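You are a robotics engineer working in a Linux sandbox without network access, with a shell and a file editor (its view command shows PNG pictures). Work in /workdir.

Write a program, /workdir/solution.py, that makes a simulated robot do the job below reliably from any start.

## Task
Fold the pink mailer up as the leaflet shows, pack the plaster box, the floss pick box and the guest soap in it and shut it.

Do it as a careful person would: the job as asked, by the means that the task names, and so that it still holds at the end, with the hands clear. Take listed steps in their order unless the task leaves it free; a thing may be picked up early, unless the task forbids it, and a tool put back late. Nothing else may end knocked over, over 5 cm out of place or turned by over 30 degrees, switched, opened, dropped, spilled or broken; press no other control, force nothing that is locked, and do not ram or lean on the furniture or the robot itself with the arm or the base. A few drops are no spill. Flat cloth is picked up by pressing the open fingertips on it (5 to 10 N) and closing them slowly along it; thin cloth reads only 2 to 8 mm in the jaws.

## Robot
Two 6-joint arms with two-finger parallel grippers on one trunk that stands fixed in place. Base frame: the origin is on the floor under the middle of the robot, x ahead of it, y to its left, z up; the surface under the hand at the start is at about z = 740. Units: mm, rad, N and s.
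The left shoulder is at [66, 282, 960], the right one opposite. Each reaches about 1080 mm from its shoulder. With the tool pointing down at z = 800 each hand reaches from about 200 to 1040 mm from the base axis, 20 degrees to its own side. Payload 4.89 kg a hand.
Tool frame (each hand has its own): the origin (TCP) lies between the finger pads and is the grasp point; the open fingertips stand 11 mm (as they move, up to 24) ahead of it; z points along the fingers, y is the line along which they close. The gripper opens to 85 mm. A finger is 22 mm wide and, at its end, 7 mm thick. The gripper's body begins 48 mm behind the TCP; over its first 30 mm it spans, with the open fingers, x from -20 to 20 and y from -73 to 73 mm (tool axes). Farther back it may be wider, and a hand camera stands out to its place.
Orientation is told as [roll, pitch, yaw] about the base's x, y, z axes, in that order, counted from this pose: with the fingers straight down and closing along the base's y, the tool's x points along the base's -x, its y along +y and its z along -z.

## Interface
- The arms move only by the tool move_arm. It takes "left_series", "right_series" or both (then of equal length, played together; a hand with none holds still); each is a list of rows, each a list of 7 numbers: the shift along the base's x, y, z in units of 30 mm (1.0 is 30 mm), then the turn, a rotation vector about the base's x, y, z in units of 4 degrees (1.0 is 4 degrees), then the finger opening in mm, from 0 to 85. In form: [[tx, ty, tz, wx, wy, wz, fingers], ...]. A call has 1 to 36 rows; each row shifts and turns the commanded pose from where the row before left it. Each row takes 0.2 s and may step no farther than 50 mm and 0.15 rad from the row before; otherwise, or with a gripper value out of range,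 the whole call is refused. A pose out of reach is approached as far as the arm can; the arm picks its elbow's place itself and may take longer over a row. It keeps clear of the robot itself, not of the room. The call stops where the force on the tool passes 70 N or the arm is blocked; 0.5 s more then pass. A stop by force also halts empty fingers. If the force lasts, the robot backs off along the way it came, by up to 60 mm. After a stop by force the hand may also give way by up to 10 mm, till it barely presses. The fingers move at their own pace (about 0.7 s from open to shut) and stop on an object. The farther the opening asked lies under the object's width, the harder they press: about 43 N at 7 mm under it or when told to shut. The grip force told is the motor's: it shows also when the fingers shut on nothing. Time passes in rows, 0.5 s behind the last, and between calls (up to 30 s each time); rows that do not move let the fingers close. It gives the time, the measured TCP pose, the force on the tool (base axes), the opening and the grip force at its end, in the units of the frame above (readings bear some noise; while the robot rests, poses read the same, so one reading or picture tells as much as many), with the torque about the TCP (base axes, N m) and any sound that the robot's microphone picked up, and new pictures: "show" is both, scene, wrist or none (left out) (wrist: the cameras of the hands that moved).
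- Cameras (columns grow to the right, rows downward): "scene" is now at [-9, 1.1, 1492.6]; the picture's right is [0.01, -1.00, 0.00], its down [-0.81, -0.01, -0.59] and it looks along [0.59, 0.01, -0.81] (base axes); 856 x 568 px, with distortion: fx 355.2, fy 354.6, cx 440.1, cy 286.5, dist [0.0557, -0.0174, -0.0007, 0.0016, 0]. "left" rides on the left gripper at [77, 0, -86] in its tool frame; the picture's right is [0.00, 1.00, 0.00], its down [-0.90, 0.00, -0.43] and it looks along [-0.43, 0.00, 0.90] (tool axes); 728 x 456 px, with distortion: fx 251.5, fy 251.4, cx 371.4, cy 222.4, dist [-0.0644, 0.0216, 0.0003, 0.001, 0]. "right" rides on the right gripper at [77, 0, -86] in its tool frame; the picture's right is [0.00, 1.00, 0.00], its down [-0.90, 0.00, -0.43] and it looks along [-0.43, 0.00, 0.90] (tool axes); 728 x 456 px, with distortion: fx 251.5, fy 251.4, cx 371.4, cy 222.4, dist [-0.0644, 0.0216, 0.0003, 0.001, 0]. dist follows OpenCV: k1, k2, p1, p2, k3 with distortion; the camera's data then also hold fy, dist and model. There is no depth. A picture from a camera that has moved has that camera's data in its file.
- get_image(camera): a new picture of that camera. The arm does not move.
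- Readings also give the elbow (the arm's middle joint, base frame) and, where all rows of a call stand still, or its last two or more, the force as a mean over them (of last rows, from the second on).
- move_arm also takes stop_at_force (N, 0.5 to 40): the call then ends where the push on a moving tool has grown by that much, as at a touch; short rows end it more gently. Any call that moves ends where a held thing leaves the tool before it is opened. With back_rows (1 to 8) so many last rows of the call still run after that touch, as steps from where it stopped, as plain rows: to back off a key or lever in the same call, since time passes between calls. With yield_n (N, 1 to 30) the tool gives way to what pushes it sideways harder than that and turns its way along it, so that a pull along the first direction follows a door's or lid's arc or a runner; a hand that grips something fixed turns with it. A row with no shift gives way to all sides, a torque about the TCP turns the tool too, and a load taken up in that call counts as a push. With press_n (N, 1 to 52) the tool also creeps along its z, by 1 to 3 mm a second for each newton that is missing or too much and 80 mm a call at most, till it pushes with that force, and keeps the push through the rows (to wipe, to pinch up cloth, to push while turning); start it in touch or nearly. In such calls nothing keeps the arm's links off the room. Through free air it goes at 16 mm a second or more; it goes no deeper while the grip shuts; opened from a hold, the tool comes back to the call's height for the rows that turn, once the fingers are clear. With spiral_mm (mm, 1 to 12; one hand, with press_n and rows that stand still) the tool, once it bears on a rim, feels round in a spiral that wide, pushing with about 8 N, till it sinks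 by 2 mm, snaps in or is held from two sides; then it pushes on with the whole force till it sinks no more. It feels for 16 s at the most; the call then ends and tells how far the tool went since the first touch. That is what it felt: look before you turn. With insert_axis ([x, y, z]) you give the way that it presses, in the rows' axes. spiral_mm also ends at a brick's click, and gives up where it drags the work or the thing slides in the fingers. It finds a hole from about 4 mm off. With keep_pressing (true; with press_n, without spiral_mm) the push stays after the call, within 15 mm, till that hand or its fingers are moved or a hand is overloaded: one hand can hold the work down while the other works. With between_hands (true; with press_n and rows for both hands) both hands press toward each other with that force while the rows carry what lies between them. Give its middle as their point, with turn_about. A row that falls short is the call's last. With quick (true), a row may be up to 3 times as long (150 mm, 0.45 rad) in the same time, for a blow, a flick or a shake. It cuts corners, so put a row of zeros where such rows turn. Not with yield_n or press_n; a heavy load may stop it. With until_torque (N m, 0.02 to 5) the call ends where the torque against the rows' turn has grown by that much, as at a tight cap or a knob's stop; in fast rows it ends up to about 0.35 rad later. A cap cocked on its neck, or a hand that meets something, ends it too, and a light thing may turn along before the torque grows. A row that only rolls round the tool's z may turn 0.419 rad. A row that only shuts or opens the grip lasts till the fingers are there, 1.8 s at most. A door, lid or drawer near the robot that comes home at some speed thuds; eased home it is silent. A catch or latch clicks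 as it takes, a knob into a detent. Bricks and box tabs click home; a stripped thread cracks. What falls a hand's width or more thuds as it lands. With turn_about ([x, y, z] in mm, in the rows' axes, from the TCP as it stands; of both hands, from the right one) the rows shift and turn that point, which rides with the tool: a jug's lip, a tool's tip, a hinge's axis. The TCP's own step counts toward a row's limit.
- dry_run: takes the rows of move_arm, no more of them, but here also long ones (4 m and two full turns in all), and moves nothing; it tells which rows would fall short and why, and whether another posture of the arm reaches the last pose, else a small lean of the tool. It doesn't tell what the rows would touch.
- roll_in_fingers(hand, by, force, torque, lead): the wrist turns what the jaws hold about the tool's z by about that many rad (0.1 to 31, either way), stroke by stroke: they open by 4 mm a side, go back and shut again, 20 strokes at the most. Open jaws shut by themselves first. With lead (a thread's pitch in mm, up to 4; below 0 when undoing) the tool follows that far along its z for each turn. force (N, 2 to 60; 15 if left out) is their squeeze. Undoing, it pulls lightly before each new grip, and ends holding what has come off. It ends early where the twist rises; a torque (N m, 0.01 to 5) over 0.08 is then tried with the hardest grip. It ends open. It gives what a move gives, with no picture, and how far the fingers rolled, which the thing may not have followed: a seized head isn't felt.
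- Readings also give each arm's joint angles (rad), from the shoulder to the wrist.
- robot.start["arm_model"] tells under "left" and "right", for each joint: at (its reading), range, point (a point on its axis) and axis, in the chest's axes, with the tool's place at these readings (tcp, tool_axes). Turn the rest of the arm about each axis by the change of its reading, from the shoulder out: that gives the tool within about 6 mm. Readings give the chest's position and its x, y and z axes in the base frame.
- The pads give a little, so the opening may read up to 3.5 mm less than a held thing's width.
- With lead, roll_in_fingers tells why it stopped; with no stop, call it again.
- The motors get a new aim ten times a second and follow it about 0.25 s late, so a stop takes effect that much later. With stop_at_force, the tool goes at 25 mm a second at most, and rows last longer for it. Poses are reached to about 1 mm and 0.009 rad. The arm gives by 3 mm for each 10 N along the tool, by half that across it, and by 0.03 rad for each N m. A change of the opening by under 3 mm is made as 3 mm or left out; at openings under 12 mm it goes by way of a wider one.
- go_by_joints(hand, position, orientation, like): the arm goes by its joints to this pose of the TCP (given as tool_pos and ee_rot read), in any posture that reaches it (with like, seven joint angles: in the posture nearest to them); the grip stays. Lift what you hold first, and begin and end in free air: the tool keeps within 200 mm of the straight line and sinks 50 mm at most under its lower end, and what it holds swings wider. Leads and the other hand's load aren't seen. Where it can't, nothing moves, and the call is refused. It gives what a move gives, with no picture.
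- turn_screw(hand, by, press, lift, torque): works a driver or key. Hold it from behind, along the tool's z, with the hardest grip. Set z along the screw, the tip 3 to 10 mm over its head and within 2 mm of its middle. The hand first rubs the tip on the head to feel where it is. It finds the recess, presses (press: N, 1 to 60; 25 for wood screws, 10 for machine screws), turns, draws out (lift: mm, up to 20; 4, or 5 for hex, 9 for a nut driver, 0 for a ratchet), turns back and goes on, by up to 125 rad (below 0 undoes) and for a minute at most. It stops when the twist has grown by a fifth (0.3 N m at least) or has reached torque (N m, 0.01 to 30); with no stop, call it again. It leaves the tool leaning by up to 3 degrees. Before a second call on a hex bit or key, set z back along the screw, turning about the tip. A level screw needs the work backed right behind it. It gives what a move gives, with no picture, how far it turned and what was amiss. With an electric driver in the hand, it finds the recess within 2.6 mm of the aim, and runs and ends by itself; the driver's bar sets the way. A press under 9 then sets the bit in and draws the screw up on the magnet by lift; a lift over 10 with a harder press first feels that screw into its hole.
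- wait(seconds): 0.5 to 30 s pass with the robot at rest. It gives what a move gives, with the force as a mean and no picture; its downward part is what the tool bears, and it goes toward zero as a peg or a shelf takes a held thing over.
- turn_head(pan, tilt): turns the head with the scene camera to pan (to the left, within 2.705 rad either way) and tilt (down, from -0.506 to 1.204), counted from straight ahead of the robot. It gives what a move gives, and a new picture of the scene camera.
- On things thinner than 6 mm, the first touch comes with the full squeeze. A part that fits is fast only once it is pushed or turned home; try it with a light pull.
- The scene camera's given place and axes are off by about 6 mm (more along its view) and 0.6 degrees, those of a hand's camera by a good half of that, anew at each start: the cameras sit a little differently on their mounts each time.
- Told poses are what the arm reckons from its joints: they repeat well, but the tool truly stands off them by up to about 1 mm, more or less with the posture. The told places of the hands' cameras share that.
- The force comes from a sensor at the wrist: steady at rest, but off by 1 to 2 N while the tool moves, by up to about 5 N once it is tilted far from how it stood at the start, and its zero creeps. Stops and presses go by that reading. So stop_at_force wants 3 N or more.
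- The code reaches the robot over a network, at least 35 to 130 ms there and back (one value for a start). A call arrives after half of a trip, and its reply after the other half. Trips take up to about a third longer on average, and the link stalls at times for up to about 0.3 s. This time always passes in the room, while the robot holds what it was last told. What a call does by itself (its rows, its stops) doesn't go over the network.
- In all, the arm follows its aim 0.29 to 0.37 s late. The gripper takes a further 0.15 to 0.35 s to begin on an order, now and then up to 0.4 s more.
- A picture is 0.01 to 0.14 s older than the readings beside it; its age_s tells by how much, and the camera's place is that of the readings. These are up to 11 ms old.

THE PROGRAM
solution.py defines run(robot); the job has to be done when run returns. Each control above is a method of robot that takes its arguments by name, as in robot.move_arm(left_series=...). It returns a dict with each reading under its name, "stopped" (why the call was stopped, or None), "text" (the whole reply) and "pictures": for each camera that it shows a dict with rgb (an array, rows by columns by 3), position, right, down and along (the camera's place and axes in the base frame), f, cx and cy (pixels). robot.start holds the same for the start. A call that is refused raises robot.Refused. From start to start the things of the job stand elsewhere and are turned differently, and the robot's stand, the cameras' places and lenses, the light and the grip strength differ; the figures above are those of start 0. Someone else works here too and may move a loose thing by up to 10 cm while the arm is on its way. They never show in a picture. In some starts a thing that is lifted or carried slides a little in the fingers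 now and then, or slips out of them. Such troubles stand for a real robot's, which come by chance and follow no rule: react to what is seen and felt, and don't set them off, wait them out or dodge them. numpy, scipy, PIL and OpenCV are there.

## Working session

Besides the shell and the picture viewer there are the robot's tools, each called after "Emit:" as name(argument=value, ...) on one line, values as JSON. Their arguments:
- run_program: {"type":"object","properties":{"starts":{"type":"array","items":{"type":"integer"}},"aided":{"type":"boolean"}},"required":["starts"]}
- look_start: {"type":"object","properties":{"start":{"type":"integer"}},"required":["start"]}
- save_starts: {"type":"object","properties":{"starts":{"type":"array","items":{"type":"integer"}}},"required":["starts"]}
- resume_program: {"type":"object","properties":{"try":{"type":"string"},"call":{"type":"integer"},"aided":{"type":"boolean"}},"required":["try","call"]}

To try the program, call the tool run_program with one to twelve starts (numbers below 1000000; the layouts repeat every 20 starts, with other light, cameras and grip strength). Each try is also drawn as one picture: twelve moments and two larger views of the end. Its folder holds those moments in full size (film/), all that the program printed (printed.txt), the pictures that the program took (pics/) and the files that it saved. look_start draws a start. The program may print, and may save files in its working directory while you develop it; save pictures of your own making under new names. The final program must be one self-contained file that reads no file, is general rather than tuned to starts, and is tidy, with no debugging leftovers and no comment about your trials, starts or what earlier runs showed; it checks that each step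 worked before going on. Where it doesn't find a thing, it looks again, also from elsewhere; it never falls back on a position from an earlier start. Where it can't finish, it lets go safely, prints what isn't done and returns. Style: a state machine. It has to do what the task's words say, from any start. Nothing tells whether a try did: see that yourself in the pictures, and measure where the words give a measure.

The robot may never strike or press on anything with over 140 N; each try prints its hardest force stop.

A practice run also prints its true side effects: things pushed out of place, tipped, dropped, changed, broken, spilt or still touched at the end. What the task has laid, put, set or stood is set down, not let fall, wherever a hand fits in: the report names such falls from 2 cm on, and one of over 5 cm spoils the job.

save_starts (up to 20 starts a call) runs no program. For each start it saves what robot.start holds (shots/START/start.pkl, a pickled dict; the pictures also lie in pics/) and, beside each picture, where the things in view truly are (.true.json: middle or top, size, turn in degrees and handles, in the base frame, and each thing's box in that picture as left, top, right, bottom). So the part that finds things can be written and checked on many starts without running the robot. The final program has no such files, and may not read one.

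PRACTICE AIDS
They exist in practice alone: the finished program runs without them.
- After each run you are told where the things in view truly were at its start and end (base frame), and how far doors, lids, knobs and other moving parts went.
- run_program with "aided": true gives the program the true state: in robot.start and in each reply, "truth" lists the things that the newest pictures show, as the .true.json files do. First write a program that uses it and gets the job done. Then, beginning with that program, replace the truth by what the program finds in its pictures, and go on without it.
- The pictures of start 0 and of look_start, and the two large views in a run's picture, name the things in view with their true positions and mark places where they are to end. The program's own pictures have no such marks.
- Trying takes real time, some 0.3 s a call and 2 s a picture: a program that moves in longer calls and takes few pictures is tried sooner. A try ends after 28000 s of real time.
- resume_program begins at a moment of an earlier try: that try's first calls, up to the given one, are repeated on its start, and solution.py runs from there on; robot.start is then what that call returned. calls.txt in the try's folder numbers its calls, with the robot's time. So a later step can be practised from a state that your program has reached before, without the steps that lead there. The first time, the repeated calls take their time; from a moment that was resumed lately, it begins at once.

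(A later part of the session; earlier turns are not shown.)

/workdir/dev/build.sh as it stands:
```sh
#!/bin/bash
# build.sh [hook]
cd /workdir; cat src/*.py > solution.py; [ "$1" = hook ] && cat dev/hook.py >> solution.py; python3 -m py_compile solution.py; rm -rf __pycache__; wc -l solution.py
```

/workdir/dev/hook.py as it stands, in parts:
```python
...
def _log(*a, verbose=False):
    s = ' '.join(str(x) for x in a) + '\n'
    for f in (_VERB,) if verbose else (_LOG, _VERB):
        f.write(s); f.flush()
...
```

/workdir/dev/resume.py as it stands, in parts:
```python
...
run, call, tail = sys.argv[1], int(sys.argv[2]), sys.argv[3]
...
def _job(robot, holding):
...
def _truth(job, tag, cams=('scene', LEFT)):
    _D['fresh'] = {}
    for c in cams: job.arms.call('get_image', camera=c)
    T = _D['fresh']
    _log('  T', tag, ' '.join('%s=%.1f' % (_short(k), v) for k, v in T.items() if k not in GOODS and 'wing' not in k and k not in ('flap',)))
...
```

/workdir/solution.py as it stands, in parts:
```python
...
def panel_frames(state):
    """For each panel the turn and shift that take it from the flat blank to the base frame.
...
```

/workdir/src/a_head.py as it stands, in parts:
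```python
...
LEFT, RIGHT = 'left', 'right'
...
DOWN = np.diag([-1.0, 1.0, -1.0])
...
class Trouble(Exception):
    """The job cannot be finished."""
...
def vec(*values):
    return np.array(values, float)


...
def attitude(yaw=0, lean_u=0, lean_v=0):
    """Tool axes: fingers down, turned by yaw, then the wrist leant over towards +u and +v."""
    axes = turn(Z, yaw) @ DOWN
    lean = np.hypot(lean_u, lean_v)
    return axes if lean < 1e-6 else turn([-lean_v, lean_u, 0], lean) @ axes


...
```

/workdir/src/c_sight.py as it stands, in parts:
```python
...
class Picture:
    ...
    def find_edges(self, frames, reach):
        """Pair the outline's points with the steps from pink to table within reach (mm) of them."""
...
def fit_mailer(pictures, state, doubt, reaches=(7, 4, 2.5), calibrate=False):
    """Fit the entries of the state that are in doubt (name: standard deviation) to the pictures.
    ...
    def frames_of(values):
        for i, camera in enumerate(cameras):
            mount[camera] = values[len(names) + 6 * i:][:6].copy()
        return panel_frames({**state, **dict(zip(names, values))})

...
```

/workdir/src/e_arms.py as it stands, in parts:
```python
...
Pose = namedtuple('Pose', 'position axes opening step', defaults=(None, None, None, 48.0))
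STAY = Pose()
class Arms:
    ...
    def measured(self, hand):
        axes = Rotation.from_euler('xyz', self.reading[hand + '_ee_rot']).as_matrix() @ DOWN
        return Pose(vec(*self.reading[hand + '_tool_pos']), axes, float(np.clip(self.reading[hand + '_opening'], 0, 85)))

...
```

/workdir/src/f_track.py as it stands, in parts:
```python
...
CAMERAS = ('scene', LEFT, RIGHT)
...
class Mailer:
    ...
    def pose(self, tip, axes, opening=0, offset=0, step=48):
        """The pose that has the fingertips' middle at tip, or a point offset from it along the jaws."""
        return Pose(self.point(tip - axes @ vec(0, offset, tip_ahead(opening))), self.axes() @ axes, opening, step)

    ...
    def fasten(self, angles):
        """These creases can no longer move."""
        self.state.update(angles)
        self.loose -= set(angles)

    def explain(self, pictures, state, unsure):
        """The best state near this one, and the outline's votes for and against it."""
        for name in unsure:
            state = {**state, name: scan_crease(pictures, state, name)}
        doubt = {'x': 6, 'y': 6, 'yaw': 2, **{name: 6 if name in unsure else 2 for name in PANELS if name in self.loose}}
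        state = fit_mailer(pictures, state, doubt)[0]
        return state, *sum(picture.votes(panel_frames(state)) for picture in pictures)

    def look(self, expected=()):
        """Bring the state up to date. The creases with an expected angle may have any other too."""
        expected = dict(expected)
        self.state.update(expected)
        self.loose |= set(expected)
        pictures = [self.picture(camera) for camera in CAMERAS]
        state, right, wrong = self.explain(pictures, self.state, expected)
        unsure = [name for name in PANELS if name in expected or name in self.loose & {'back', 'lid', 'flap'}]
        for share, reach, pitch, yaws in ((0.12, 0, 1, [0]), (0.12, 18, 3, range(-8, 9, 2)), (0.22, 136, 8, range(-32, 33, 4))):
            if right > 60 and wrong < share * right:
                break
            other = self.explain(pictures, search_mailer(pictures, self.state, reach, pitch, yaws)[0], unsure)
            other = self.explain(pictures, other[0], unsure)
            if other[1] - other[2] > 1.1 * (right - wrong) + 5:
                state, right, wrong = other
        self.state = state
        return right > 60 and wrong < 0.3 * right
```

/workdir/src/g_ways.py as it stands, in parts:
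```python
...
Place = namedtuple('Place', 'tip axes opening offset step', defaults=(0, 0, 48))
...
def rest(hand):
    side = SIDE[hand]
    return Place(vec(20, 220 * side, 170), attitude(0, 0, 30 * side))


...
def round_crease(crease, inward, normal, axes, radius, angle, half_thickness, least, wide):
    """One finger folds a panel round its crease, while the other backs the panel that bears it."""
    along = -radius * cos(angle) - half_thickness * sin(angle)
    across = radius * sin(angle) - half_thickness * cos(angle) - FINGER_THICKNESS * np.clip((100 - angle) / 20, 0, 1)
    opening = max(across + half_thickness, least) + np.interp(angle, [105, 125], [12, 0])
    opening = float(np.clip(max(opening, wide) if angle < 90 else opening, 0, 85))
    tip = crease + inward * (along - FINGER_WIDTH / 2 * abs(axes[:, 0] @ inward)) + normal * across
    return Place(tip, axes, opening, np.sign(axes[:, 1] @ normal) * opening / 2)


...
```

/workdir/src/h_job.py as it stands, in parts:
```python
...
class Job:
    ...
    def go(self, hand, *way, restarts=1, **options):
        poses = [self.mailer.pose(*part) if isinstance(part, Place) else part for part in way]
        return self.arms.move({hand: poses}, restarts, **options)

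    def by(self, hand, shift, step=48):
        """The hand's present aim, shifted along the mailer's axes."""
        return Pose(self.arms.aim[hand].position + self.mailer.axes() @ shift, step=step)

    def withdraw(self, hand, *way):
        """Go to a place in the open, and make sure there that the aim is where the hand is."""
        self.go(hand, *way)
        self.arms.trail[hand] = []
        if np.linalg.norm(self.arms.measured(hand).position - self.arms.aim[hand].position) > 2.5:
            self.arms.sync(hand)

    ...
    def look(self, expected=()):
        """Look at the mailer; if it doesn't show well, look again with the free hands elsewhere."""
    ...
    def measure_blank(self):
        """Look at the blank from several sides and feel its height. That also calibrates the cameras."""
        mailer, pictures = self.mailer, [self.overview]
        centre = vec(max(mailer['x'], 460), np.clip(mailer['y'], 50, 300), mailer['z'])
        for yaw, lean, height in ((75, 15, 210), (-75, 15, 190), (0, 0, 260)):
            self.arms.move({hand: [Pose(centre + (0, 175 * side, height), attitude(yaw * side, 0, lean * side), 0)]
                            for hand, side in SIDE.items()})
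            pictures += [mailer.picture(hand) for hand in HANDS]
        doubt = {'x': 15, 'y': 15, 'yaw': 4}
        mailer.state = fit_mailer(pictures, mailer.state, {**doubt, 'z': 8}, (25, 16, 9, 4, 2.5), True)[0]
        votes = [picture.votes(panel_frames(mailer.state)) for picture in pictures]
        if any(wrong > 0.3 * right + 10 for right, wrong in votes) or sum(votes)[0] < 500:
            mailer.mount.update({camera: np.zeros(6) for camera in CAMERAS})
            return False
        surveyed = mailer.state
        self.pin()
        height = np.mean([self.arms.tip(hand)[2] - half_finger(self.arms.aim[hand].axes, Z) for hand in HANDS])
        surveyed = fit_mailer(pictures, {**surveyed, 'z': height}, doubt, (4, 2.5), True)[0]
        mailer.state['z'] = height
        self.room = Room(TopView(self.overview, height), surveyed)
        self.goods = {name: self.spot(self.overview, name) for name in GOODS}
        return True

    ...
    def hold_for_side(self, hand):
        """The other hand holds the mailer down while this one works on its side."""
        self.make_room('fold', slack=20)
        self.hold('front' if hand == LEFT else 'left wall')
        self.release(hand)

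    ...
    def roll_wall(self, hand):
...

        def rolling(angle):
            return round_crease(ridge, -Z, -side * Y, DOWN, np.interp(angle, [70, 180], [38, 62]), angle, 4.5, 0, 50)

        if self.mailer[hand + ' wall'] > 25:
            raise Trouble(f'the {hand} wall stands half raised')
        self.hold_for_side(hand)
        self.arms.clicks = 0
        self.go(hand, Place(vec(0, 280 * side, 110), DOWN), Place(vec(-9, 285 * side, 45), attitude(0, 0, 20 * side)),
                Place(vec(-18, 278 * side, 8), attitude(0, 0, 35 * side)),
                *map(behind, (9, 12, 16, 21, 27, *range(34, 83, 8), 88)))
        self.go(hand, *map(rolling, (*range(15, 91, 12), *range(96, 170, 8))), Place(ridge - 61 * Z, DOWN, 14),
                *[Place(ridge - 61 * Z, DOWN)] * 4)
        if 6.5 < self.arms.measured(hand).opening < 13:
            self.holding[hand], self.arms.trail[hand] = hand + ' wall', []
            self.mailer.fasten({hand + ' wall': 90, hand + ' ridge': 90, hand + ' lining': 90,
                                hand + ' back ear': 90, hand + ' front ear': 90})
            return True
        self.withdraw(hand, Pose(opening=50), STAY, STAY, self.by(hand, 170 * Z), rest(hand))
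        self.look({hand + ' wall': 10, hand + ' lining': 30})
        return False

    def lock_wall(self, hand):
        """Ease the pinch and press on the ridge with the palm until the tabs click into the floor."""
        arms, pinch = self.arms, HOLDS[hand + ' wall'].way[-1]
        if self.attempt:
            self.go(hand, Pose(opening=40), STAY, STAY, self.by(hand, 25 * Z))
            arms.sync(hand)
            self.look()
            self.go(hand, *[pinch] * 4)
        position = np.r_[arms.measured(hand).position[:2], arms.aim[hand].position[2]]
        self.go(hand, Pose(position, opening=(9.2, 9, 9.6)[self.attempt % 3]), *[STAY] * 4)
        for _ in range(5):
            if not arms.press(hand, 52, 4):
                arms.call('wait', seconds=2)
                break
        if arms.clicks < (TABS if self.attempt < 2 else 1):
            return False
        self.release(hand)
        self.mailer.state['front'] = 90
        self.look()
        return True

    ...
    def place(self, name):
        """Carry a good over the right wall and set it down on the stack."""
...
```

View /tmp/m.png

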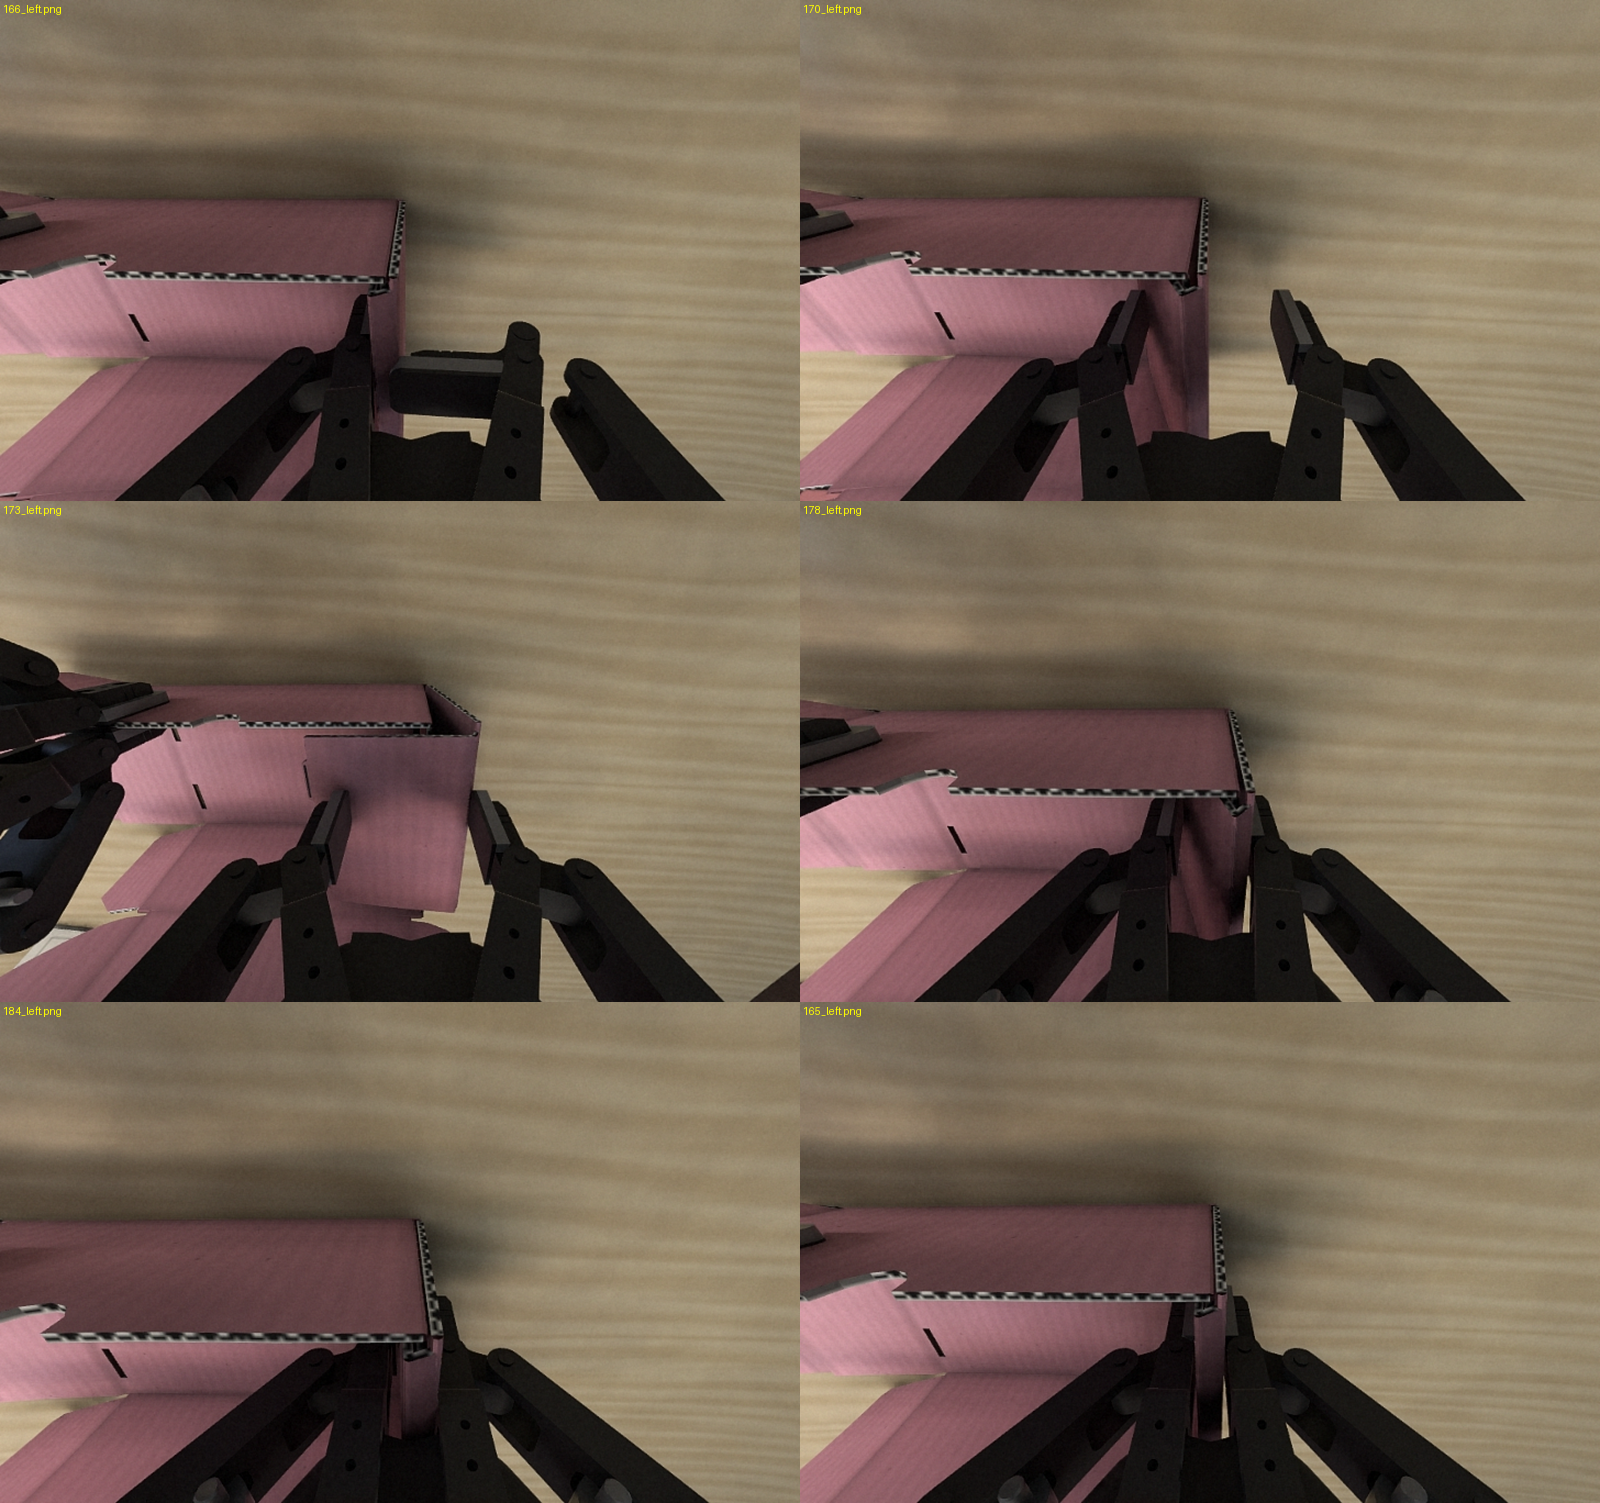

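```bash
cd /workdir; python3 - <<'E'
p='src/g_ways.py'; s=open(p).read()
s=s.replace("max(opening, wide) if angle < 90 else opening","max(opening, wide) if angle < 110 else opening")
open(p,'w').write(s)
p='src/h_job.py'; s=open(p).read()
old=s[s.index("        def rolling(angle):"):s.index("    def lock_wall")]
new='''        def rolling(angle):
            return round_crease(ridge, -Z, -side * Y, DOWN, np.interp(angle, [70, 180], [38, 62]), angle, 4.5, 0, 80)

        if self.mailer[hand + ' wall'] > 25:
            raise Trouble(f'the {hand} wall stands half raised')
        self.hold_for_side(hand)
        self.arms.clicks = 0
        self.go(hand, Place(vec(0, 280 * side, 110), DOWN), Place(vec(-9, 285 * side, 45), attitude(0, 0, 20 * side)),
                Place(vec(-18, 278 * side, 8), attitude(0, 0, 35 * side)),
                *map(behind, (9, 12, 16, 21, 27, *range(34, 83, 8), 88)), *map(rolling, range(15, 91, 12)))
        for _ in range(3):
            self.go(hand, *(pose for angle in range(96, 170, 8) for pose in (rolling(angle), STAY)),
                    Place(ridge - 61 * Z, DOWN, 14), *[Place(ridge - 61 * Z, DOWN)] * 4)
            if 6.5 < self.arms.measured(hand).opening < 13:
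                self.holding[hand], self.arms.trail[hand] = hand + ' wall', []
                self.mailer.fasten({hand + ' wall': 90, hand + ' ridge': 90, hand + ' lining': 90,
                                    hand + ' back ear': 90, hand + ' front ear': 90})
                return True
            self.go(hand, Pose(opening=60), STAY, STAY)
        self.withdraw(hand, self.by(hand, 170 * Z), rest(hand))
        self.look({hand + ' wall': 10, hand + ' lining': 30})
        return False

'''
s=s.replace(old,new); open(p,'w').write(s)
E
cat > dev/t3.py <<'E'
def run(robot):
  try:
    job = _job(robot, {RIGHT: 'front'}); self = job; hand = LEFT; side = 1
    ridge = vec(-18, 95.5 * side, 78.5)
    def rolling(angle):
        return round_crease(ridge, -Z, -side * Y, DOWN, np.interp(angle, [70, 180], [38, 62]), angle, 4.5, 0, 80)
    job.arms.aim[LEFT] = job.mailer.pose(ridge - 61 * Z, DOWN)
    self.go(hand, Pose(opening=60), STAY, STAY)
    self.go(hand, *(pose for angle in range(96, 170, 8) for pose in (rolling(angle), STAY)), Place(ridge - 61 * Z, DOWN, 14),
                *[Place(ridge - 61 * Z, DOWN)] * 4)
    _truth(job, 'pinch', CAMERAS)
    job.holding[hand] = 'left wall'
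    self.mailer.fasten({hand + ' wall': 90, hand + ' ridge': 90, hand + ' lining': 90, hand + ' back ear': 90, hand + ' front ear': 90})
    for job.attempt in range(3):
        ok = job.lock_wall(hand); _log(ok); _truth(job, 'locked')
        if ok: break
  except Exception: _log(traceback.format_exc())
E
python3 dev/resume.py 023_start31 136 dev/t3.py
```

```text
1572 solution.py
```

Emit:
resume_program(try="023_start31", call=136, aided=true)

```text
start 31: the program ran to its end; ended at 243 s after 15 calls; force stops 0; side effects: mailer front is still touched; picture: runs/027_start31/film.png
truly, at the start (base frame, mm): pink mailer middle [388.0, 195.0, 741.0], turned -109.0 degrees; plaster box middle [365.0, -170.0, 752.0], turned -123.0 degrees; pink mailer inside top [392.0, 194.0, 743.0], turned -109.0 degrees; floss pick box middle [437.0, -211.0, 752.0], turned -120.0 degrees; guest soap middle [509.0, -253.0, 753.0], turned -117.0 degrees; pink mailer left lid wing middle [613.0, 239.0, 741.0], turned to 0.0 degrees (shut 90.0, open 0.0); pink mailer lid middle [575.0, 129.0, 741.0], turned to -0.0 degrees (shut 90.0, open 0.0); pink mailer left back ear middle [521.0, 278.0, 741.0], turned to 0.0 degrees (shut 90.0, open 0.0); pink mailer back wall middle [482.0, 162.0, 741.0], turned to -0.0 degrees (shut 90.0, open 0.0); pink mailer tuck flap middle [664.0, 98.0, 741.0], turned to -0.0 degrees (shut 90.0, open 0.0); pink mailer left outer wall middle [433.0, 324.0, 741.0], turned to 0.0 degrees (shut 90.0, open 0.0); pink mailer right lid wing middle [536.0, 20.0, 741.0], turned to 0.0 degrees (shut 90.0, open 0.0); pink mailer left wall top middle [447.0, 364.0, 741.0], turned to 0.0 degrees (shut 90.0, open 0.0); pink mailer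 right back ear middle [440.0, 47.0, 741.0], turned to 0.0 degrees (shut 90.0, open 0.0); pink mailer left inner wall middle [461.0, 403.0, 741.0], turned to 0.0 degrees (shut 90.0, open 0.0); mailer leaflet middle [852.0, 108.0, 873.0], turned -105.0 degrees
truly, at the end (base frame, mm): pink mailer middle [484.0, 247.0, 742.0], turned -88.0 degrees; plaster box middle [365.0, -170.0, 752.0], turned -123.0 degrees; pink mailer inside top [488.0, 247.0, 743.0], turned -88.0 degrees; floss pick box middle [437.0, -211.0, 752.0], turned -120.0 degrees; pink mailer front wall middle [423.0, 245.0, 780.0], turned to 89.6 degrees (shut 90.0, open 0.0); pink mailer right front ear middle [422.0, 122.0, 779.0], turned to -10.3 degrees (shut 90.0, open 0.0); pink mailer right outer wall middle [489.0, 110.0, 742.0], turned to 0.0 degrees (shut 90.0, open 0.0); pink mailer left lid wing middle [546.0, 365.0, 878.0], turned to 0.0 degrees (shut 90.0, open 0.0); pink mailer back wall middle [547.0, 249.0, 780.0], turned to 87.9 degrees (shut 90.0, open 0.0); pink mailer left wall top middle [481.0, 342.0, 819.0], turned to 89.5 degrees (shut 90.0, open 0.0); pink mailer right wall top middle [490.0, 68.0, 742.0], turned to 0.9 degrees (shut 90.0, open 0.0); pink mailer right back ear middle [561.0, 128.0, 778.0], turned to -19.9 degrees (shut 90.0, open 0.0); pink mailer lid middle [550.0, 249.0, 878.0], turned to 0.5 degrees (shut 90.0, open 0.0); pink mailer right lid wing middle [554.0, 133.0, 878.0], turned to 0.0 degrees (shut 90.0, open 0.0); pink mailer left front ear middle [447.0, 341.0, 779.0], turned to 89.6 degrees (shut 90.0, open 0.0); pink mailer left inner wall middle [481.0, 338.0, 781.0], turned to 90.0 degrees (shut 90.0, open 0.0)
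truly, parts that move: pink mailer left lid wing turns from 90 (shut) to 0 (open) degrees: 0 at the start, 0 to 0 on the way, 0 at the end; pink mailer lid turns from 90 (shut) to 0 (open) degrees: -0 at the start, -0 to 0.7 on the way, 0.5 at the end; pink mailer left back ear turns from 90 (shut) to 0 (open) degrees: 0 at the start, 0 to 90 on the way, 89.9 at the end; pink mailer back wall turns from 90 (shut) to 0 (open) degrees: -0 at the start, -0 to 88.6 on the way, 87.9 at the end; pink mailer tuck flap turns from 90 (shut) to 0 (open) degrees: -0 at the start, -0 to -0 on the way, -0 at the end; pink mailer left outer wall turns from 90 (shut) to 0 (open) degrees: 0 at the start, 0 to 90.3 on the way, 89.6 at the end; pink mailer right lid wing turns from 90 (shut) to 0 (open) degrees: 0 at the start, 0 to 0 on the way, 0 at the end; pink mailer left wall top turns from 90 (shut) to 0 (open) degrees: 0 at the start, -1.1 to 90.6 on the way, 89.5 at the end
```

```bash
cd /workdir; cut -c1-260 runs/027_start31/verbose.txt
```

```text
    1 t=226 m3  l[-15.7  97.6  34.1] e[ 2.1  2.5 11.2] F[-0.2 -1.2  0.3] o60.7/1  
    2 t=233 m26  l[-19.5  93.8  17. ] e[-1.5 -1.7 -0.3] F[-4.6 -8.   8.1] o9.2/42  
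  T pinch x=484.0 y=247.0 yaw=2.0 tilt=0.0 lfea=89.9 lli=119.2 lwa=90.3 lri=60.5 lbea=89.9 front=89.6 rfea=-10.3 rwa=0.0 back=83.3 rri=0.9 rbea=-19.9 lid=0.7
    6 t=234 m5  l[-20.1  94.1  16.1] e[-0.6  0.4 -1.2] F[-0.4 -2.5 -0.8] o10.3/1  
    7 t=236 m4 press,inser,keep_ l[-18.7  94.    5.9] e[  0.7   0.1 -11.4] F[-4.  -4.4 37.5] o9.9/0  ['heard: click, click']
    8 t=238 w0 secon l[-17.6  94.2   5.6] e[ 0.8  0.2 -0.3] F[-8.3 -4.  48.5] o9.9/0 | r[-60.8 -58.6  42.5] e[-0.3  3.7 -0.5] F[ 1.9 -1.9 27. ] o3.3/37  
    9 t=241 m6  l[-19.5  94.4 104.5] e[ -0.8   0.6 -18.3] F[-0.3  0.2 -0.1] o45.1/0  
    10 t=242 m4  l[-30.7 190.  150.2] e[-0.6  0.1  0.2] F[-1.  -0.6  1.1] o45.1/0  
  #13 M484,247,1.8 e[ 0.4 -0.2 -0.2] 746/27 0.2s  
True
  T locked x=484.0 y=247.0 yaw=2.0 tilt=0.0 front=89.6 rfea=-10.3 rwa=0.0 back=87.9 lri=89.5 rri=0.9 rbea=-19.9 lid=0.5 lfea=89.6 lli=90.0
```

```bash
cd /workdir; cat src/c_sight.py src/d_room.py; sed -n 276,291p src/h_job.py
```

```text
# ---------------------------------------------------------------- seeing

MOUNT_DOUBT = {'scene': (5, 5, 8, 0.6, 0.6, 0.6), LEFT: (3, 3, 4, 0.4, 0.4, 0.4), RIGHT: (3, 3, 4, 0.4, 0.4, 0.4)}


def sample(image, pixels):
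    """The image's values at these pixels, 0 outside of it."""
    flat = np.asarray(pixels, np.float32).reshape(-1, 2)
    padded = np.pad(flat, ((0, -len(flat) % 1000 if len(flat) else 1000), (0, 0))).reshape(-1, 1000, 2)
    values = cv2.remap(image, padded, None, cv2.INTER_LINEAR).reshape(-1, *image.shape[2:])
    return values[:len(flat)].reshape(*np.shape(pixels)[:-1], *image.shape[2:])


def ramp(values, low, high):
    return np.clip((values - low) / (high - low), 0, 1).astype(np.float32)


class Picture:
    """A picture, its camera, and for each pixel how much it looks like pink card or the table."""

    def __init__(self, camera, data, mount):
        self.camera, self.data, self.mount = camera, data, mount
        self.told_axes = np.array([data['right'], data['down'], data['along']], float).T
        colour = cv2.GaussianBlur(np.asarray(data['rgb'], np.float32), (0, 0), 0.7) + 4
        red, green, blue = cv2.split(np.log(colour))
        self.rosy, self.yellowish, self.light = red + blue - 2 * green, green - blue, green
        self.pink = self.table = self.against = self.wood = None

    def place(self):
        """The camera's position and axes, corrected for how it sits on its mount."""
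        mount = self.mount[self.camera]
        tilt = Rotation.from_rotvec(np.radians(mount[3:])).as_matrix()
        return self.data['position'] + self.told_axes @ mount[:3], self.told_axes @ tilt

    def project(self, points):
        position, axes = self.place()
        local = (points - position) @ axes
        plane = local[..., :2] / np.maximum(local[..., 2:], 1.0)
        plane = plane / np.maximum(np.linalg.norm(plane, axis=-1, keepdims=True) / 2.2, 1)
        x, y = plane[..., 0], plane[..., 1]
        k1, k2, p1, p2, k3 = self.data['dist']
        r2 = x * x + y * y
        scale = 1 + r2 * (k1 + r2 * (k2 + r2 * k3))
        column = (x * scale + 2 * p1 * x * y + p2 * (r2 + 2 * x * x)) * self.data['f'] + self.data['cx']
        row = (y * scale + 2 * p2 * x * y + p1 * (r2 + 2 * y * y)) * self.data['fy'] + self.data['cy']
        return np.stack([column, row], -1)

    def learn_table(self, centre):
        """Take the table's colour from around this point, and sort the pixels by it."""
        around = centre + np.array([(i, j, 0) for i in range(-160, 300, 8) for j in range(-320, 321, 8)])
        rosy, yellowish, light = (sample(layer, self.project(around))
                                  for layer in (self.rosy, self.yellowish, self.light))
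        wood = (light > np.log(70)) & (rosy < 0.08) & (yellowish > 0.05)
        self.wood = ([np.median(layer[wood]) for layer in (rosy, yellowish, light)] if wood.sum() > 30
                     else [-0.1, 0.18, np.log(160)])
        rosy, yellowish, light = self.rosy - self.wood[0], self.yellowish - self.wood[1], self.light - self.wood[2]
        self.pink = ramp(rosy, 0.1, 0.34) * ramp(light, -2.0, -1.6)
        self.table = ramp(rosy, 0.2, 0.1) * ramp(yellowish, -0.13, -0.07) * ramp(light, -1.4, -1.0)
        self.against = self.table - self.pink
        return self

    def faces(self, frames):
        """The rim of each panel's face that is turned to the camera, in the flat blank's frame."""
        position = self.place()[0]
        return {name: RIMS[name][0] + Z * CARD / 2 * np.sign((position - shift) @ axes[:, 2] - CARD / 2)
                for name, (axes, shift) in frames.items()}

    def shadow(self, frames):
        """The pixels that the mailer would cover."""
        mask = np.zeros(self.light.shape, np.uint8)
        for name, rim in self.faces(frames).items():
            axes, shift = frames[name]
            cv2.fillPoly(mask, [np.int32(8 * self.project(rim @ axes.T + shift))], 1, shift=3)
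        return mask

    def outline(self, frames):
        """Where the mailer would end against its background.

        For each such point: its panel, its place in the flat blank, its pixel, the way out in the
        picture and the pixels to the mm there.
        """
        covered = cv2.morphologyEx(self.shadow(frames), cv2.MORPH_CLOSE, np.ones((3, 3), np.uint8))
        height, width = covered.shape
        position, camera_axes = self.place()
        parts = []
        for number, (name, rim) in enumerate(self.faces(frames).items()):
            axes, shift = frames[name]
            points = rim @ axes.T + shift
            pixels = self.project(points)
            way = self.project(points + RIMS[name][1] @ axes.T) - pixels
            stretch = np.linalg.norm(way, axis=1) + 1e-9
            out = way[:, ::-1] * (1, -1) / stretch[:, None]
            out *= np.sign(((self.project(points + RIMS[name][2] @ axes.T) - pixels) * out).sum(1))[:, None]
            scale = self.data['f'] / np.maximum((points - position) @ camera_axes[:, 2], 1)
            keep = (pixels > 4).all(1) & (pixels < (width - 5, height - 5)).all(1) & (stretch > 0.25 * scale)
            keep &= (scale < 6) & (sample(covered, pixels + out * (2 + 2 * scale[:, None])) == 0)
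            keep &= sample(covered, pixels - 2 * out) == 1
            parts.append((np.full(keep.sum(), number), rim[keep], pixels[keep], out[keep], scale[keep]))
        return [np.concatenate(column) for column in zip(*parts)]

    def find_edges(self, frames, reach):
        """Pair the outline's points with the steps from pink to table within reach (mm) of them."""
        panel, points, pixels, out, scale = self.outline(frames)
        unit = np.maximum(scale, 0.7)[:, None]
        steps = np.arange(-reach - 7, reach + 7.1, 0.5)
        line = pixels[:, None] + (steps * unit)[..., None] * out[:, None]
        pink, table = sample(self.pink, line), sample(self.table, line)
        index = np.arange(14, len(steps) - 14)
        inside = sum(pink[:, index - k] for k in range(1, 7)) / 6
        outside = sum(pink[:, index + k] for k in range(1, 7)) / 6
        beyond = sum(table[:, index + k] for k in range(7, 14)) / 7
        score = (inside - outside) * (beyond > 0.6)
        best = index[(score - 0.15 * np.abs(steps[index]) / reach).argmax(1)]
        rows = np.arange(len(pixels))
        found = score[rows, best - 14] > 0.55
        window = pink[rows[:, None], best[:, None] + np.arange(-4, 5)]
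        level = np.maximum(pink[rows[:, None], best[:, None] - np.arange(3, 7)].max(1), 0.5)
        offset = (steps[best] + 0.5 * (np.minimum(window / level[:, None], 1).sum(1) - 4.5)) * unit[:, 0]
        target = pixels + offset[:, None] * out
        return panel[found], points[found], target[found], out[found], scale[found]

    def votes(self, frames):
        """How many points of the outline are seen to be right, and how many to be wrong."""
        _, _, pixels, out, scale = self.outline(frames)
        pink_in, table_in = (sample(layer, pixels - out * (1.5 + 2 * scale[:, None]))
                             for layer in (self.pink, self.table))
        pink_out, table_out = (sample(layer, pixels + out * (1.5 + 4 * scale[:, None]))
                               for layer in (self.pink, self.table))
        return vec((pink_in * table_out).sum(), (table_in + pink_in * pink_out).sum())

    def misfit(self, frames):
        """The area (mm2) that tells against this shape less the area that tells for it."""
        covered = self.shadow(frames)
        pixel = np.linalg.norm(frames['floor'][1] - self.place()[0]) / self.data['f']
        return cv2.mean(self.against, covered)[0] * cv2.countNonZero(covered) * pixel ** 2

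    def coloured(self, colour):
        """How much each pixel has this colour."""
        warm = self.yellowish - self.wood[1]
        cool = self.wood[0] - self.rosy - warm
        lit = ramp(self.light - self.wood[2], -1.9, -1.5)
        return lit * {'blue': ramp(cool, 0.2, 0.35) * ramp(warm, -0.22, -0.32),
                      'green': ramp(cool, 0.22, 0.38) * ramp(warm, -0.2, -0.1),
                      'yellow': ramp(cool, -0.14, -0.07) * ramp(warm, 0.33, 0.48)}[colour]

    def unlike(self, points):
        """How much each pixel differs from the colour at these points; shade counts for nothing."""
        pixels = self.project(points)
        seen = sample(self.light, pixels) > self.wood[2] - 1.3
        if not seen.any():
            return np.zeros_like(self.light)
        rosy, yellowish, light = (layer - np.median(sample(layer, pixels)[seen])
                                  for layer in (self.rosy, self.yellowish, self.light))
        return ramp(np.hypot(rosy + yellowish, yellowish) + np.maximum(light - 0.15, 0), 0.12, 0.4)


def placed(frames, panel, points):
    """Points of the flat blank where their panels now put them."""
    axes, shifts = (np.array(column) for column in zip(*frames.values()))
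    return np.einsum('nij,nj->ni', axes[panel], points) + shifts[panel]


def fit_mailer(pictures, state, doubt, reaches=(7, 4, 2.5), calibrate=False):
    """Fit the entries of the state that are in doubt (name: standard deviation) to the pictures.

    With calibrate, the cameras' mounts are fitted too. It gives the new state, what doubt is left,
    and the number of edge points that agree with it.
    """
    names = list(doubt)
    cameras = sorted({picture.camera for picture in pictures}) if calibrate else []
    mount = pictures[0].mount
    prior = np.array([state[name] for name in names] + [0.0] * 6 * len(cameras))
    spread = np.array(list(doubt.values()) + [v for camera in cameras for v in MOUNT_DOUBT[camera]])
    values = np.array([state[name] for name in names] + [v for camera in cameras for v in mount[camera]])

    def frames_of(values):
        for i, camera in enumerate(cameras):
            mount[camera] = values[len(names) + 6 * i:][:6].copy()
        return panel_frames({**state, **dict(zip(names, values))})

    def errors(values, edges):
        frames = frames_of(values)
        return np.concatenate([
            ((picture.project(placed(frames, panel, points)) - target) * out).sum(1) / np.hypot(0.35, 0.6 * scale)
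            for picture, (panel, points, target, out, scale) in zip(pictures, edges)])

    for reach in reaches:
        edges = [picture.find_edges(frames_of(values), reach) for picture in pictures]
        error = errors(values, edges)
        slopes = np.array([errors(values + 0.05 * step, edges) - error for step in np.eye(len(values))]).T / 0.05
        change = np.zeros(len(values))
        for tolerance in np.linspace(reach, 1.2, 8):
            weight = 0.15 / (1 + ((error + slopes @ change) / tolerance) ** 2) ** 2
            normal = slopes.T @ (slopes * weight[:, None]) + np.diag(spread ** -2.0)
            change = np.linalg.solve(normal, (prior - values) / spread ** 2 - slopes.T @ (weight * error))
        values = values + change
    agreeing = int((np.abs(errors(values, edges)) < 2).sum())
    left = np.sqrt(np.diag(np.linalg.inv(normal)))
    return {**state, **dict(zip(names, values))}, dict(zip(names, left)), agreeing


def search_mailer(pictures, state, reach, pitch, yaws):
    """The place within reach where the mailer's outline best parts pink from table, and its score."""
    offsets = np.arange(-reach, reach + 0.1, pitch)
    shifts = np.array([(i, j, 0) for i in offsets for j in offsets])
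    best = (-np.inf, state)
    for yaw in yaws:
        trial = {**state, 'yaw': state['yaw'] + yaw}
        frames, score = panel_frames(trial), np.zeros(len(shifts))
        for picture in pictures:
            panel, points, _, out, scale = (column[::3] for column in picture.outline(frames))
            pixels = picture.project(placed(frames, panel, points) + shifts[:, None])
            margin = out * (1 + 0.8 * pitch * scale[:, None])
            inner, outer = pixels - margin, pixels + margin
            score += (sample(picture.pink, inner) * sample(picture.table, outer)).sum(1)
        shift = shifts[score.argmax()]
        if score.max() > best[0]:
            best = (score.max(), {**trial, 'x': state['x'] + shift[0], 'y': state['y'] + shift[1]})
    return best[1], best[0]


def fit_block(picture, size, foot, reach):
    """Fit a lying block within reach of where its foot's middle is thought to be.

    It gives the foot's middle, the yaw of the long side and how well the outline matches (0 to 1).
    """
    ring = np.array([turn(Z, angle) @ X * radius for angle in range(0, 360, 6) for radius in (40, 52, 58)])
    thing = picture.unlike(foot + ring)
    corners = np.array([(i / 2, j / 2, k) for i in (-1, 1) for j in (-1, 1) for k in (0, 1)]) * size
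    scale = picture.data['f'] / np.linalg.norm(foot - picture.place()[0])
    yaw, match = 0.0, 0.0
    for span, pitch, yaws in ((reach, 4, range(0, 180, 9)), (4, 1.5, range(-6, 7, 3)), (1.5, 0.5, range(-2, 3))):
        offsets = np.arange(-span, span + 0.1, pitch)
        shifts = np.array([(i, j, 0) for i in offsets for j in offsets])
        trials = []
        for trial in yaw + np.array(yaws):
            points = foot + corners @ turn(Z, trial).T
            hull = points[cv2.convexHull(np.float32(picture.project(points)), returnPoints=False)[:, 0]]
            rim = np.concatenate([np.linspace(a, b, int(np.linalg.norm(b - a) / 4) + 2)[1:-1]
                                  for a, b in zip(hull, np.roll(hull, -1, 0))])
            way = np.gradient(np.pad(picture.project(rim), ((1, 1), (0, 0)), 'wrap'), axis=0)[1:-1]
            margin = way[:, ::-1] * (1, -1) / np.linalg.norm(way, axis=1)[:, None] * (0.8 + 0.8 * pitch * scale)
            pixels = picture.project(rim + shifts[:, None])
            score = (sample(thing, pixels - margin) - sample(thing, pixels + margin)).mean(1)
            trials.append((score.max(), trial, foot + shifts[score.argmax()]))
        score, yaw, foot = max(trials, key=lambda entry: entry[0])
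        match = max(match, score)
    return foot, wrapped(yaw, 180), match


class TopView:
    """A grid on the table, seen from above: rows go along x and columns along y."""
    PITCH, ORIGIN, SHAPE = 4.0, vec(0, -800), (330, 440)

    def __init__(self, picture, height):
        cells = np.moveaxis(np.indices(self.SHAPE), 0, -1) * self.PITCH + self.ORIGIN
        self.picture, self.height = picture, height
        self.pixels = picture.project(np.dstack([cells, np.full(self.SHAPE, height)]))

    def layer(self, image):
        return sample(image, self.pixels)

    def cells(self, points):
        return (np.asarray(points)[..., :2] - self.ORIGIN) / self.PITCH

    def footprint(self, state):
        mask = np.zeros(self.SHAPE, np.uint8)
        for name, (axes, shift) in panel_frames(state).items():
            cv2.fillPoly(mask, [np.int32(8 * self.cells(RIMS[name][0] @ axes.T + shift)[:, ::-1])], 1, shift=3)
        return mask

    def find_blank(self):
        """The flat blank's state, and how well its shape matches (1 at the best)."""
        pink, half, best = np.pad(self.layer(self.picture.pink), 50), 90, (-1.0, None)
        middle = self.ORIGIN + half * self.PITCH
        for yaw in range(-180, 180, 4):
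            mask = self.footprint(flat_state(*middle, 0, yaw))[:2 * half + 1, :2 * half + 1]
            _, match, _, (column, row) = cv2.minMaxLoc(cv2.matchTemplate(pink, np.float32(mask), cv2.TM_CCOEFF))
            if match > best[0]:
                x, y = middle + (vec(row, column) - 50) * self.PITCH
                best = (match, flat_state(x, y, self.height, float(yaw)), mask.size * mask.var())
        return best[1], best[0] / best[2] if best[1] else 0.0

    def find_patch(self, colour):
        """The middle of the best patch of this colour that is about the size of a good, or None."""
        share = self.layer(self.picture.coloured(colour))
        radius = self.PITCH * np.hypot(*(np.indices((37, 37)) - 18))
        disc, ring = (np.float32(part / part.sum()) for part in (radius < 26, (radius > 58) & (radius < 72)))
        ground = self.layer(np.maximum(self.picture.table, self.picture.pink))
        score = (cv2.filter2D(share, -1, disc) - 2 * cv2.filter2D(share, -1, ring)) * cv2.filter2D(ground, -1, ring)
        cell = np.unravel_index(score.argmax(), self.SHAPE)
        return self.ORIGIN + self.PITCH * vec(*cell) if score[cell] > 0.1 else None

    def bare_table(self, state):
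        """The cells of open table that hang together with those under the flat blank."""
        picture = self.picture
        light = cv2.GaussianBlur(self.layer(picture.light), (0, 0), 0.8)
        step = cv2.morphologyEx(light, cv2.MORPH_GRADIENT, np.ones((3, 3), np.uint8))
        bare = (self.layer(picture.table) > 0.5) & (step < 0.2)
        bare &= self.layer(picture.yellowish) < picture.wood[1] + 0.13
        blank = self.footprint(state)
        bare = np.uint8(bare) | cv2.dilate(blank, np.ones((5, 5), np.uint8))
        bare = cv2.morphologyEx(bare, cv2.MORPH_OPEN, np.ones((9, 9), np.uint8))
        labels = cv2.connectedComponents(bare, connectivity=4)[1]
        return labels == np.bincount(labels[blank > 0]).argmax()


# ---------------------------------------------------------------- room on the table

# What each part of the work needs, with the mailer square to the robot: the corners of the area in
# which the arms reach it, the patches (u from, u to, v from, v to) that must lie on the table, and
# those that must be clear of other things.
CROSS = [(-139, 139, -152, 152), (-62, 62, -260, 260)]
NEEDS = {
    'flap': ([(310, 100), (570, 100), (570, 340), (310, 340)], [(-62, 365, -175, 100)],
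             CROSS + [(139, 258, -155, 155), (258, 329, -83, 83), (329, 362, -75, -20)]),
    'front': ([(400, 100), (640, 100), (640, 330), (500, 330), (440, 240), (400, 200)], [(-168, 62, -85, 0)],
              CROSS + [(139, 175, -155, 155)]),
    'fold': ([(435, 180), (540, 180), (555, 240), (545, 285), (515, 325), (485, 325), (460, 260), (435, 215)],
             [(-65, 62, -295, 295)], CROSS + [(-32, 14, -296, 296), (139, 255, -60, 270)])}
HANDIEST = vec(500, 245)


def patch_points(patches):
    return np.array([(u, v) for u0, u1, v0, v1 in patches
                     for u in np.linspace(u0, u1, 2 + (u1 - u0) // 20) for v in np.linspace(v0, v1, 2 + (v1 - v0) // 20)])


class Room:
    """A map of the table: where its front edge runs and where other things stand."""

    def __init__(self, view, state):
        self.view = view
        bare = view.bare_table(state)
        x, y = np.moveaxis(np.indices(view.SHAPE), 0, -1).transpose(2, 0, 1) * view.PITCH + view.ORIGIN[:, None, None]
        columns = bare.any(0)
        first, across = x[bare.argmax(0), 0][columns], y[0, columns]
        lines = [((np.abs(first - slope * across - start) < 5).sum(), start, slope)
                 for slope in np.arange(-0.3, 0.3, 0.005) for start in (first - slope * across)[::6]]
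        _, start, slope = max(lines)
        self.inland = np.float32(x - start - slope * y)
        clear = np.uint8(bare | (self.inland < 24))
        self.clearance = view.PITCH * (cv2.distanceTransform(clear, cv2.DIST_L2, 5)
                                       - cv2.distanceTransform(1 - clear, cv2.DIST_L2, 5))

    def value(self, layer, points):
        return sample(layer, self.view.cells(points)[..., ::-1])

    def margin(self, need, centres):
        """By how much the mailer, with its middle at each of these places, has what is needed."""
        area, on_table, clear = NEEDS[need]
        reach = [cv2.pointPolygonTest(np.float32(area), tuple(centre), True) for centre in centres]
        return np.min([reach, self.value(self.inland, centres[:, None] + patch_points(on_table)).min(1),
                       self.value(self.clearance, centres[:, None] + patch_points(clear)).min(1)], 0)

    def best_site(self, needs):
        """The best place for the first need, one that also meets the next if there is any."""
        centres = np.array([(x, y) for x in range(310, 641, 5) for y in range(100, 341, 5)], float)
        margin = self.margin(needs[0], centres)
        for need in needs[1:]:
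            joint = np.minimum(margin, self.margin(need, centres))
            if joint.max() < 10:
                break
            margin = joint
        return centres[(np.minimum(margin, 22) - 0.03 * np.linalg.norm(centres - HANDIEST, axis=1)).argmax()]

    def route(self, state, site):
        """Poses (x, y, yaw) on a way that slides the mailer to the site, clear of other things."""
        rim = np.concatenate([RIMS[name][0][::3] @ axes.T + shift
                              for name, (axes, shift) in panel_frames({**state, 'x': 0, 'y': 0, 'z': 0, 'yaw': 0}).items()])
        rim = rim[rim[:, 2] < 40] @ (1, 1j, 0)
        start, goal = vec(state['x'], state['y'], wrapped(state['yaw'])), vec(*site, 0)
        best = (np.inf, None)
        for dx in range(-120, 121, 30):
            for dy in range(-120, 121, 30):
                for share in (0, 0.5, 1):
                    via = vec(*((start + goal)[:2] / 2 + (dx, dy)), share * start[2])
                    poses = np.r_[np.linspace(start, via, 9)[1:], np.linspace(via, goal, 9)[1:]]
                    points = poses[:, :2] @ (1, 1j) + np.exp(1j * np.radians(poses[:, 2])) * rim[:, None]
                    gap = self.value(self.clearance, np.stack([points.real, points.imag], -1)).min(0)
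                    gap = np.minimum(gap, self.value(self.inland, poses) - 55)
                    cost = (np.maximum(20 - gap, 0) ** 2).sum() + sum(
                        np.linalg.norm((b - a) * (1, 1, 4)) for a, b in ((start, via), (via, goal)))
                    best = min(best, (cost, [via, goal]), key=lambda entry: entry[0])
        return best[1]

        def behind(angle):
            return behind_panel(vec(-61.5, -70, MID_CARD), -X, 77.5, DOWN, angle, 16)

        self.make_room('fold', slack=12)
        self.hold('flat wall')
        tips = (-80, 200, 150), (-168, -40, 90), (-168, -70, 50), (-168, -70, 8)
        self.go(LEFT, *(Place(vec(*tip), DOWN) for tip in tips), *map(behind, (*range(16, 130, 10), 134)),
                *map(behind, np.linspace(141, min(152 + 3 * self.attempt, 160), 5)), STAY)
        self.arms.call('wait', seconds=4 + 2 * self.attempt)
        self.withdraw(LEFT, *map(behind, (147, 140, 125, 105, 85, 72)), Place(vec(-105, -50, 120), DOWN),
                      Place(vec(-90, 130, 130), DOWN), beside_ears(LEFT))
        self.look({'front': 86, 'left front ear': -11, 'right front ear': -11})
        return self.mailer['front'] >= 74

    # -------- the ears and the side walls
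```

```bash
cd /workdir; python3 - <<'E'
p='src/c_sight.py'; s=open(p).read()
s=s.replace('''    With calibrate, the cameras' mounts are fitted too. It gives the new state, what doubt is left,
    and the number of edge points that agree with it.
''','''    It gives the new state. With calibrate, the cameras' mounts are fitted and put right too.
''')
s=s.replace('''    agreeing = int((np.abs(errors(values, edges)) < 2).sum())
    left = np.sqrt(np.diag(np.linalg.inv(normal)))
    return {**state, **dict(zip(names, values))}, dict(zip(names, left)), agreeing
''','''    return adopt(values)
''')
s=s.replace('''    def frames_of(values):
        for i, camera in enumerate(cameras):
            mount[camera] = values[len(names) + 6 * i:][:6].copy()
        return panel_frames({**state, **dict(zip(names, values))})

    def errors(values, edges):
        frames = frames_of(values)
''','''    def adopt(values):
        for i, camera in enumerate(cameras):
            mount[camera] = values[len(names) + 6 * i:][:6].copy()
        return {**state, **dict(zip(names, values))}

    def errors(values, edges):
        frames = panel_frames(adopt(values))
''')
s=s.replace("picture.find_edges(frames_of(values), reach)","picture.find_edges(panel_frames(adopt(values)), reach)")
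s=s.replace('''"""The place within reach where the mailer's outline best parts pink from table, and its score."""''','''"""The state at the place within reach where the mailer's outline best parts pink from table."""''')
s=s.replace("    return best[1], best[0]\n\n\ndef fit_block","    return best[1]\n\n\ndef fit_block")
open(p,'w').write(s)
p='src/f_track.py'; s=open(p).read()
s=s.replace("fit_mailer(pictures, state, doubt)[0]","fit_mailer(pictures, state, doubt)").replace("reach, pitch, yaws)[0]","reach, pitch, yaws)")
open(p,'w').write(s)
p='src/h_job.py'; s=open(p).read()
s=s.replace("(25, 16, 9, 4, 2.5), True)[0]","(25, 16, 9, 4, 2.5), True)").replace("(4, 2.5), True)[0]","(4, 2.5), True)")
open(p,'w').write(s)
E
grep -n "fit_mailer\|search_mailer\|frames_of" src/*.py dev/looks.py dev/fake2.py; dev/build.sh; python3 -m pyflakes solution.py 2>&1 | head; cat dev/looks.py | head -40; python3 dev/fake2.py 11 2>&1 | tail -5
```

```text
src/c_sight.py:164:def fit_mailer(pictures, state, doubt, reaches=(7, 4, 2.5), calibrate=False):
src/c_sight.py:200:def search_mailer(pictures, state, reach, pitch, yaws):
src/f_track.py:65:        state = fit_mailer(pictures, state, doubt)
src/f_track.py:79:            other = self.explain(pictures, search_mailer(pictures, self.state, reach, pitch, yaws), unsure)
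src/h_job.py:132:        mailer.state = fit_mailer(pictures, mailer.state, {**doubt, 'z': 8}, (25, 16, 9, 4, 2.5), True)
src/h_job.py:140:        surveyed = fit_mailer(pictures, {**surveyed, 'z': height}, doubt, (4, 2.5), True)
dev/fake2.py:62:_fit=fit_mailer
dev/fake2.py:63:def fit_mailer(p,s,*a):
1472 solution.py
python3.13: No module named pyflakes
import pickle,sys
d=pickle.load(open(sys.argv[1]+'/looks.pkl','rb')); keys=sys.argv[2].split(',')
lo,hi=(int(a) for a in sys.argv[3:5]) if len(sys.argv)>3 else (0,9999)
for l in d['looks']:
    if lo<=l['pics'][-1][0]<=hi: print(l['pics'][-1][0],l['name'],' '.join('%s=%.0f(%s)'%(k,l['result'][k],l['fresh'].get(k,'')) for k in keys))
The mailer is folded, packed and shut.
11 calls 155 time 391
```

```bash
cd /workdir; sed -n 55,80p dev/fake2.py; for l in 1 4 9 19; do python3 dev/fake2.py $l 2>&1 | tail -2; done; dev/build.sh hook
```

```text
f=F2(n); T={t['name']:t for t in f.truth}; m=T['pink mailer']
def look(self,expected=()):
    self.state.update(expected); self.loose|=set(expected)
    if 'left back ear in' in cur[0]: self.state['back']=78
    return True
Mailer.look=look
Mailer.picture=lambda self,c,centre=None:job[0].overview
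_fit=fit_mailer
def fit_mailer(p,s,*a):
    st={**s,'x':m['centre'][0],'y':m['centre'][1],'yaw':m['yaw']+90}
    return _fit([Picture(k,v,job[0].mailer.mount).learn_table(vec(550,100,740)) for k,v in f.start['pictures'].items()],st,dict(x=.5,y=.5,yaw=.3),(25,16,9,4,2.5),True)
Picture.votes=lambda s,fr:vec(500,0)
Job.spot=lambda s,p,name,guess=None:(vec(*T[name]['centre'][:2],744),T[name]['yaw'])
Job.shows_in_box=lambda s,n:True
_enter=enter
def enter(j,name):
    job[0]=j; cur[0]=name; return _enter(j,name)
run(f); print(n,'calls',f.n,'time',round(f.t))
The mailer is folded, packed and shut.
1 calls 151 time 389
The mailer is folded, packed and shut.
4 calls 142 time 368
The mailer is folded, packed and shut.
9 calls 142 time 371
The mailer is folded, packed and shut.
19 calls 142 time 374
1569 solution.py
```

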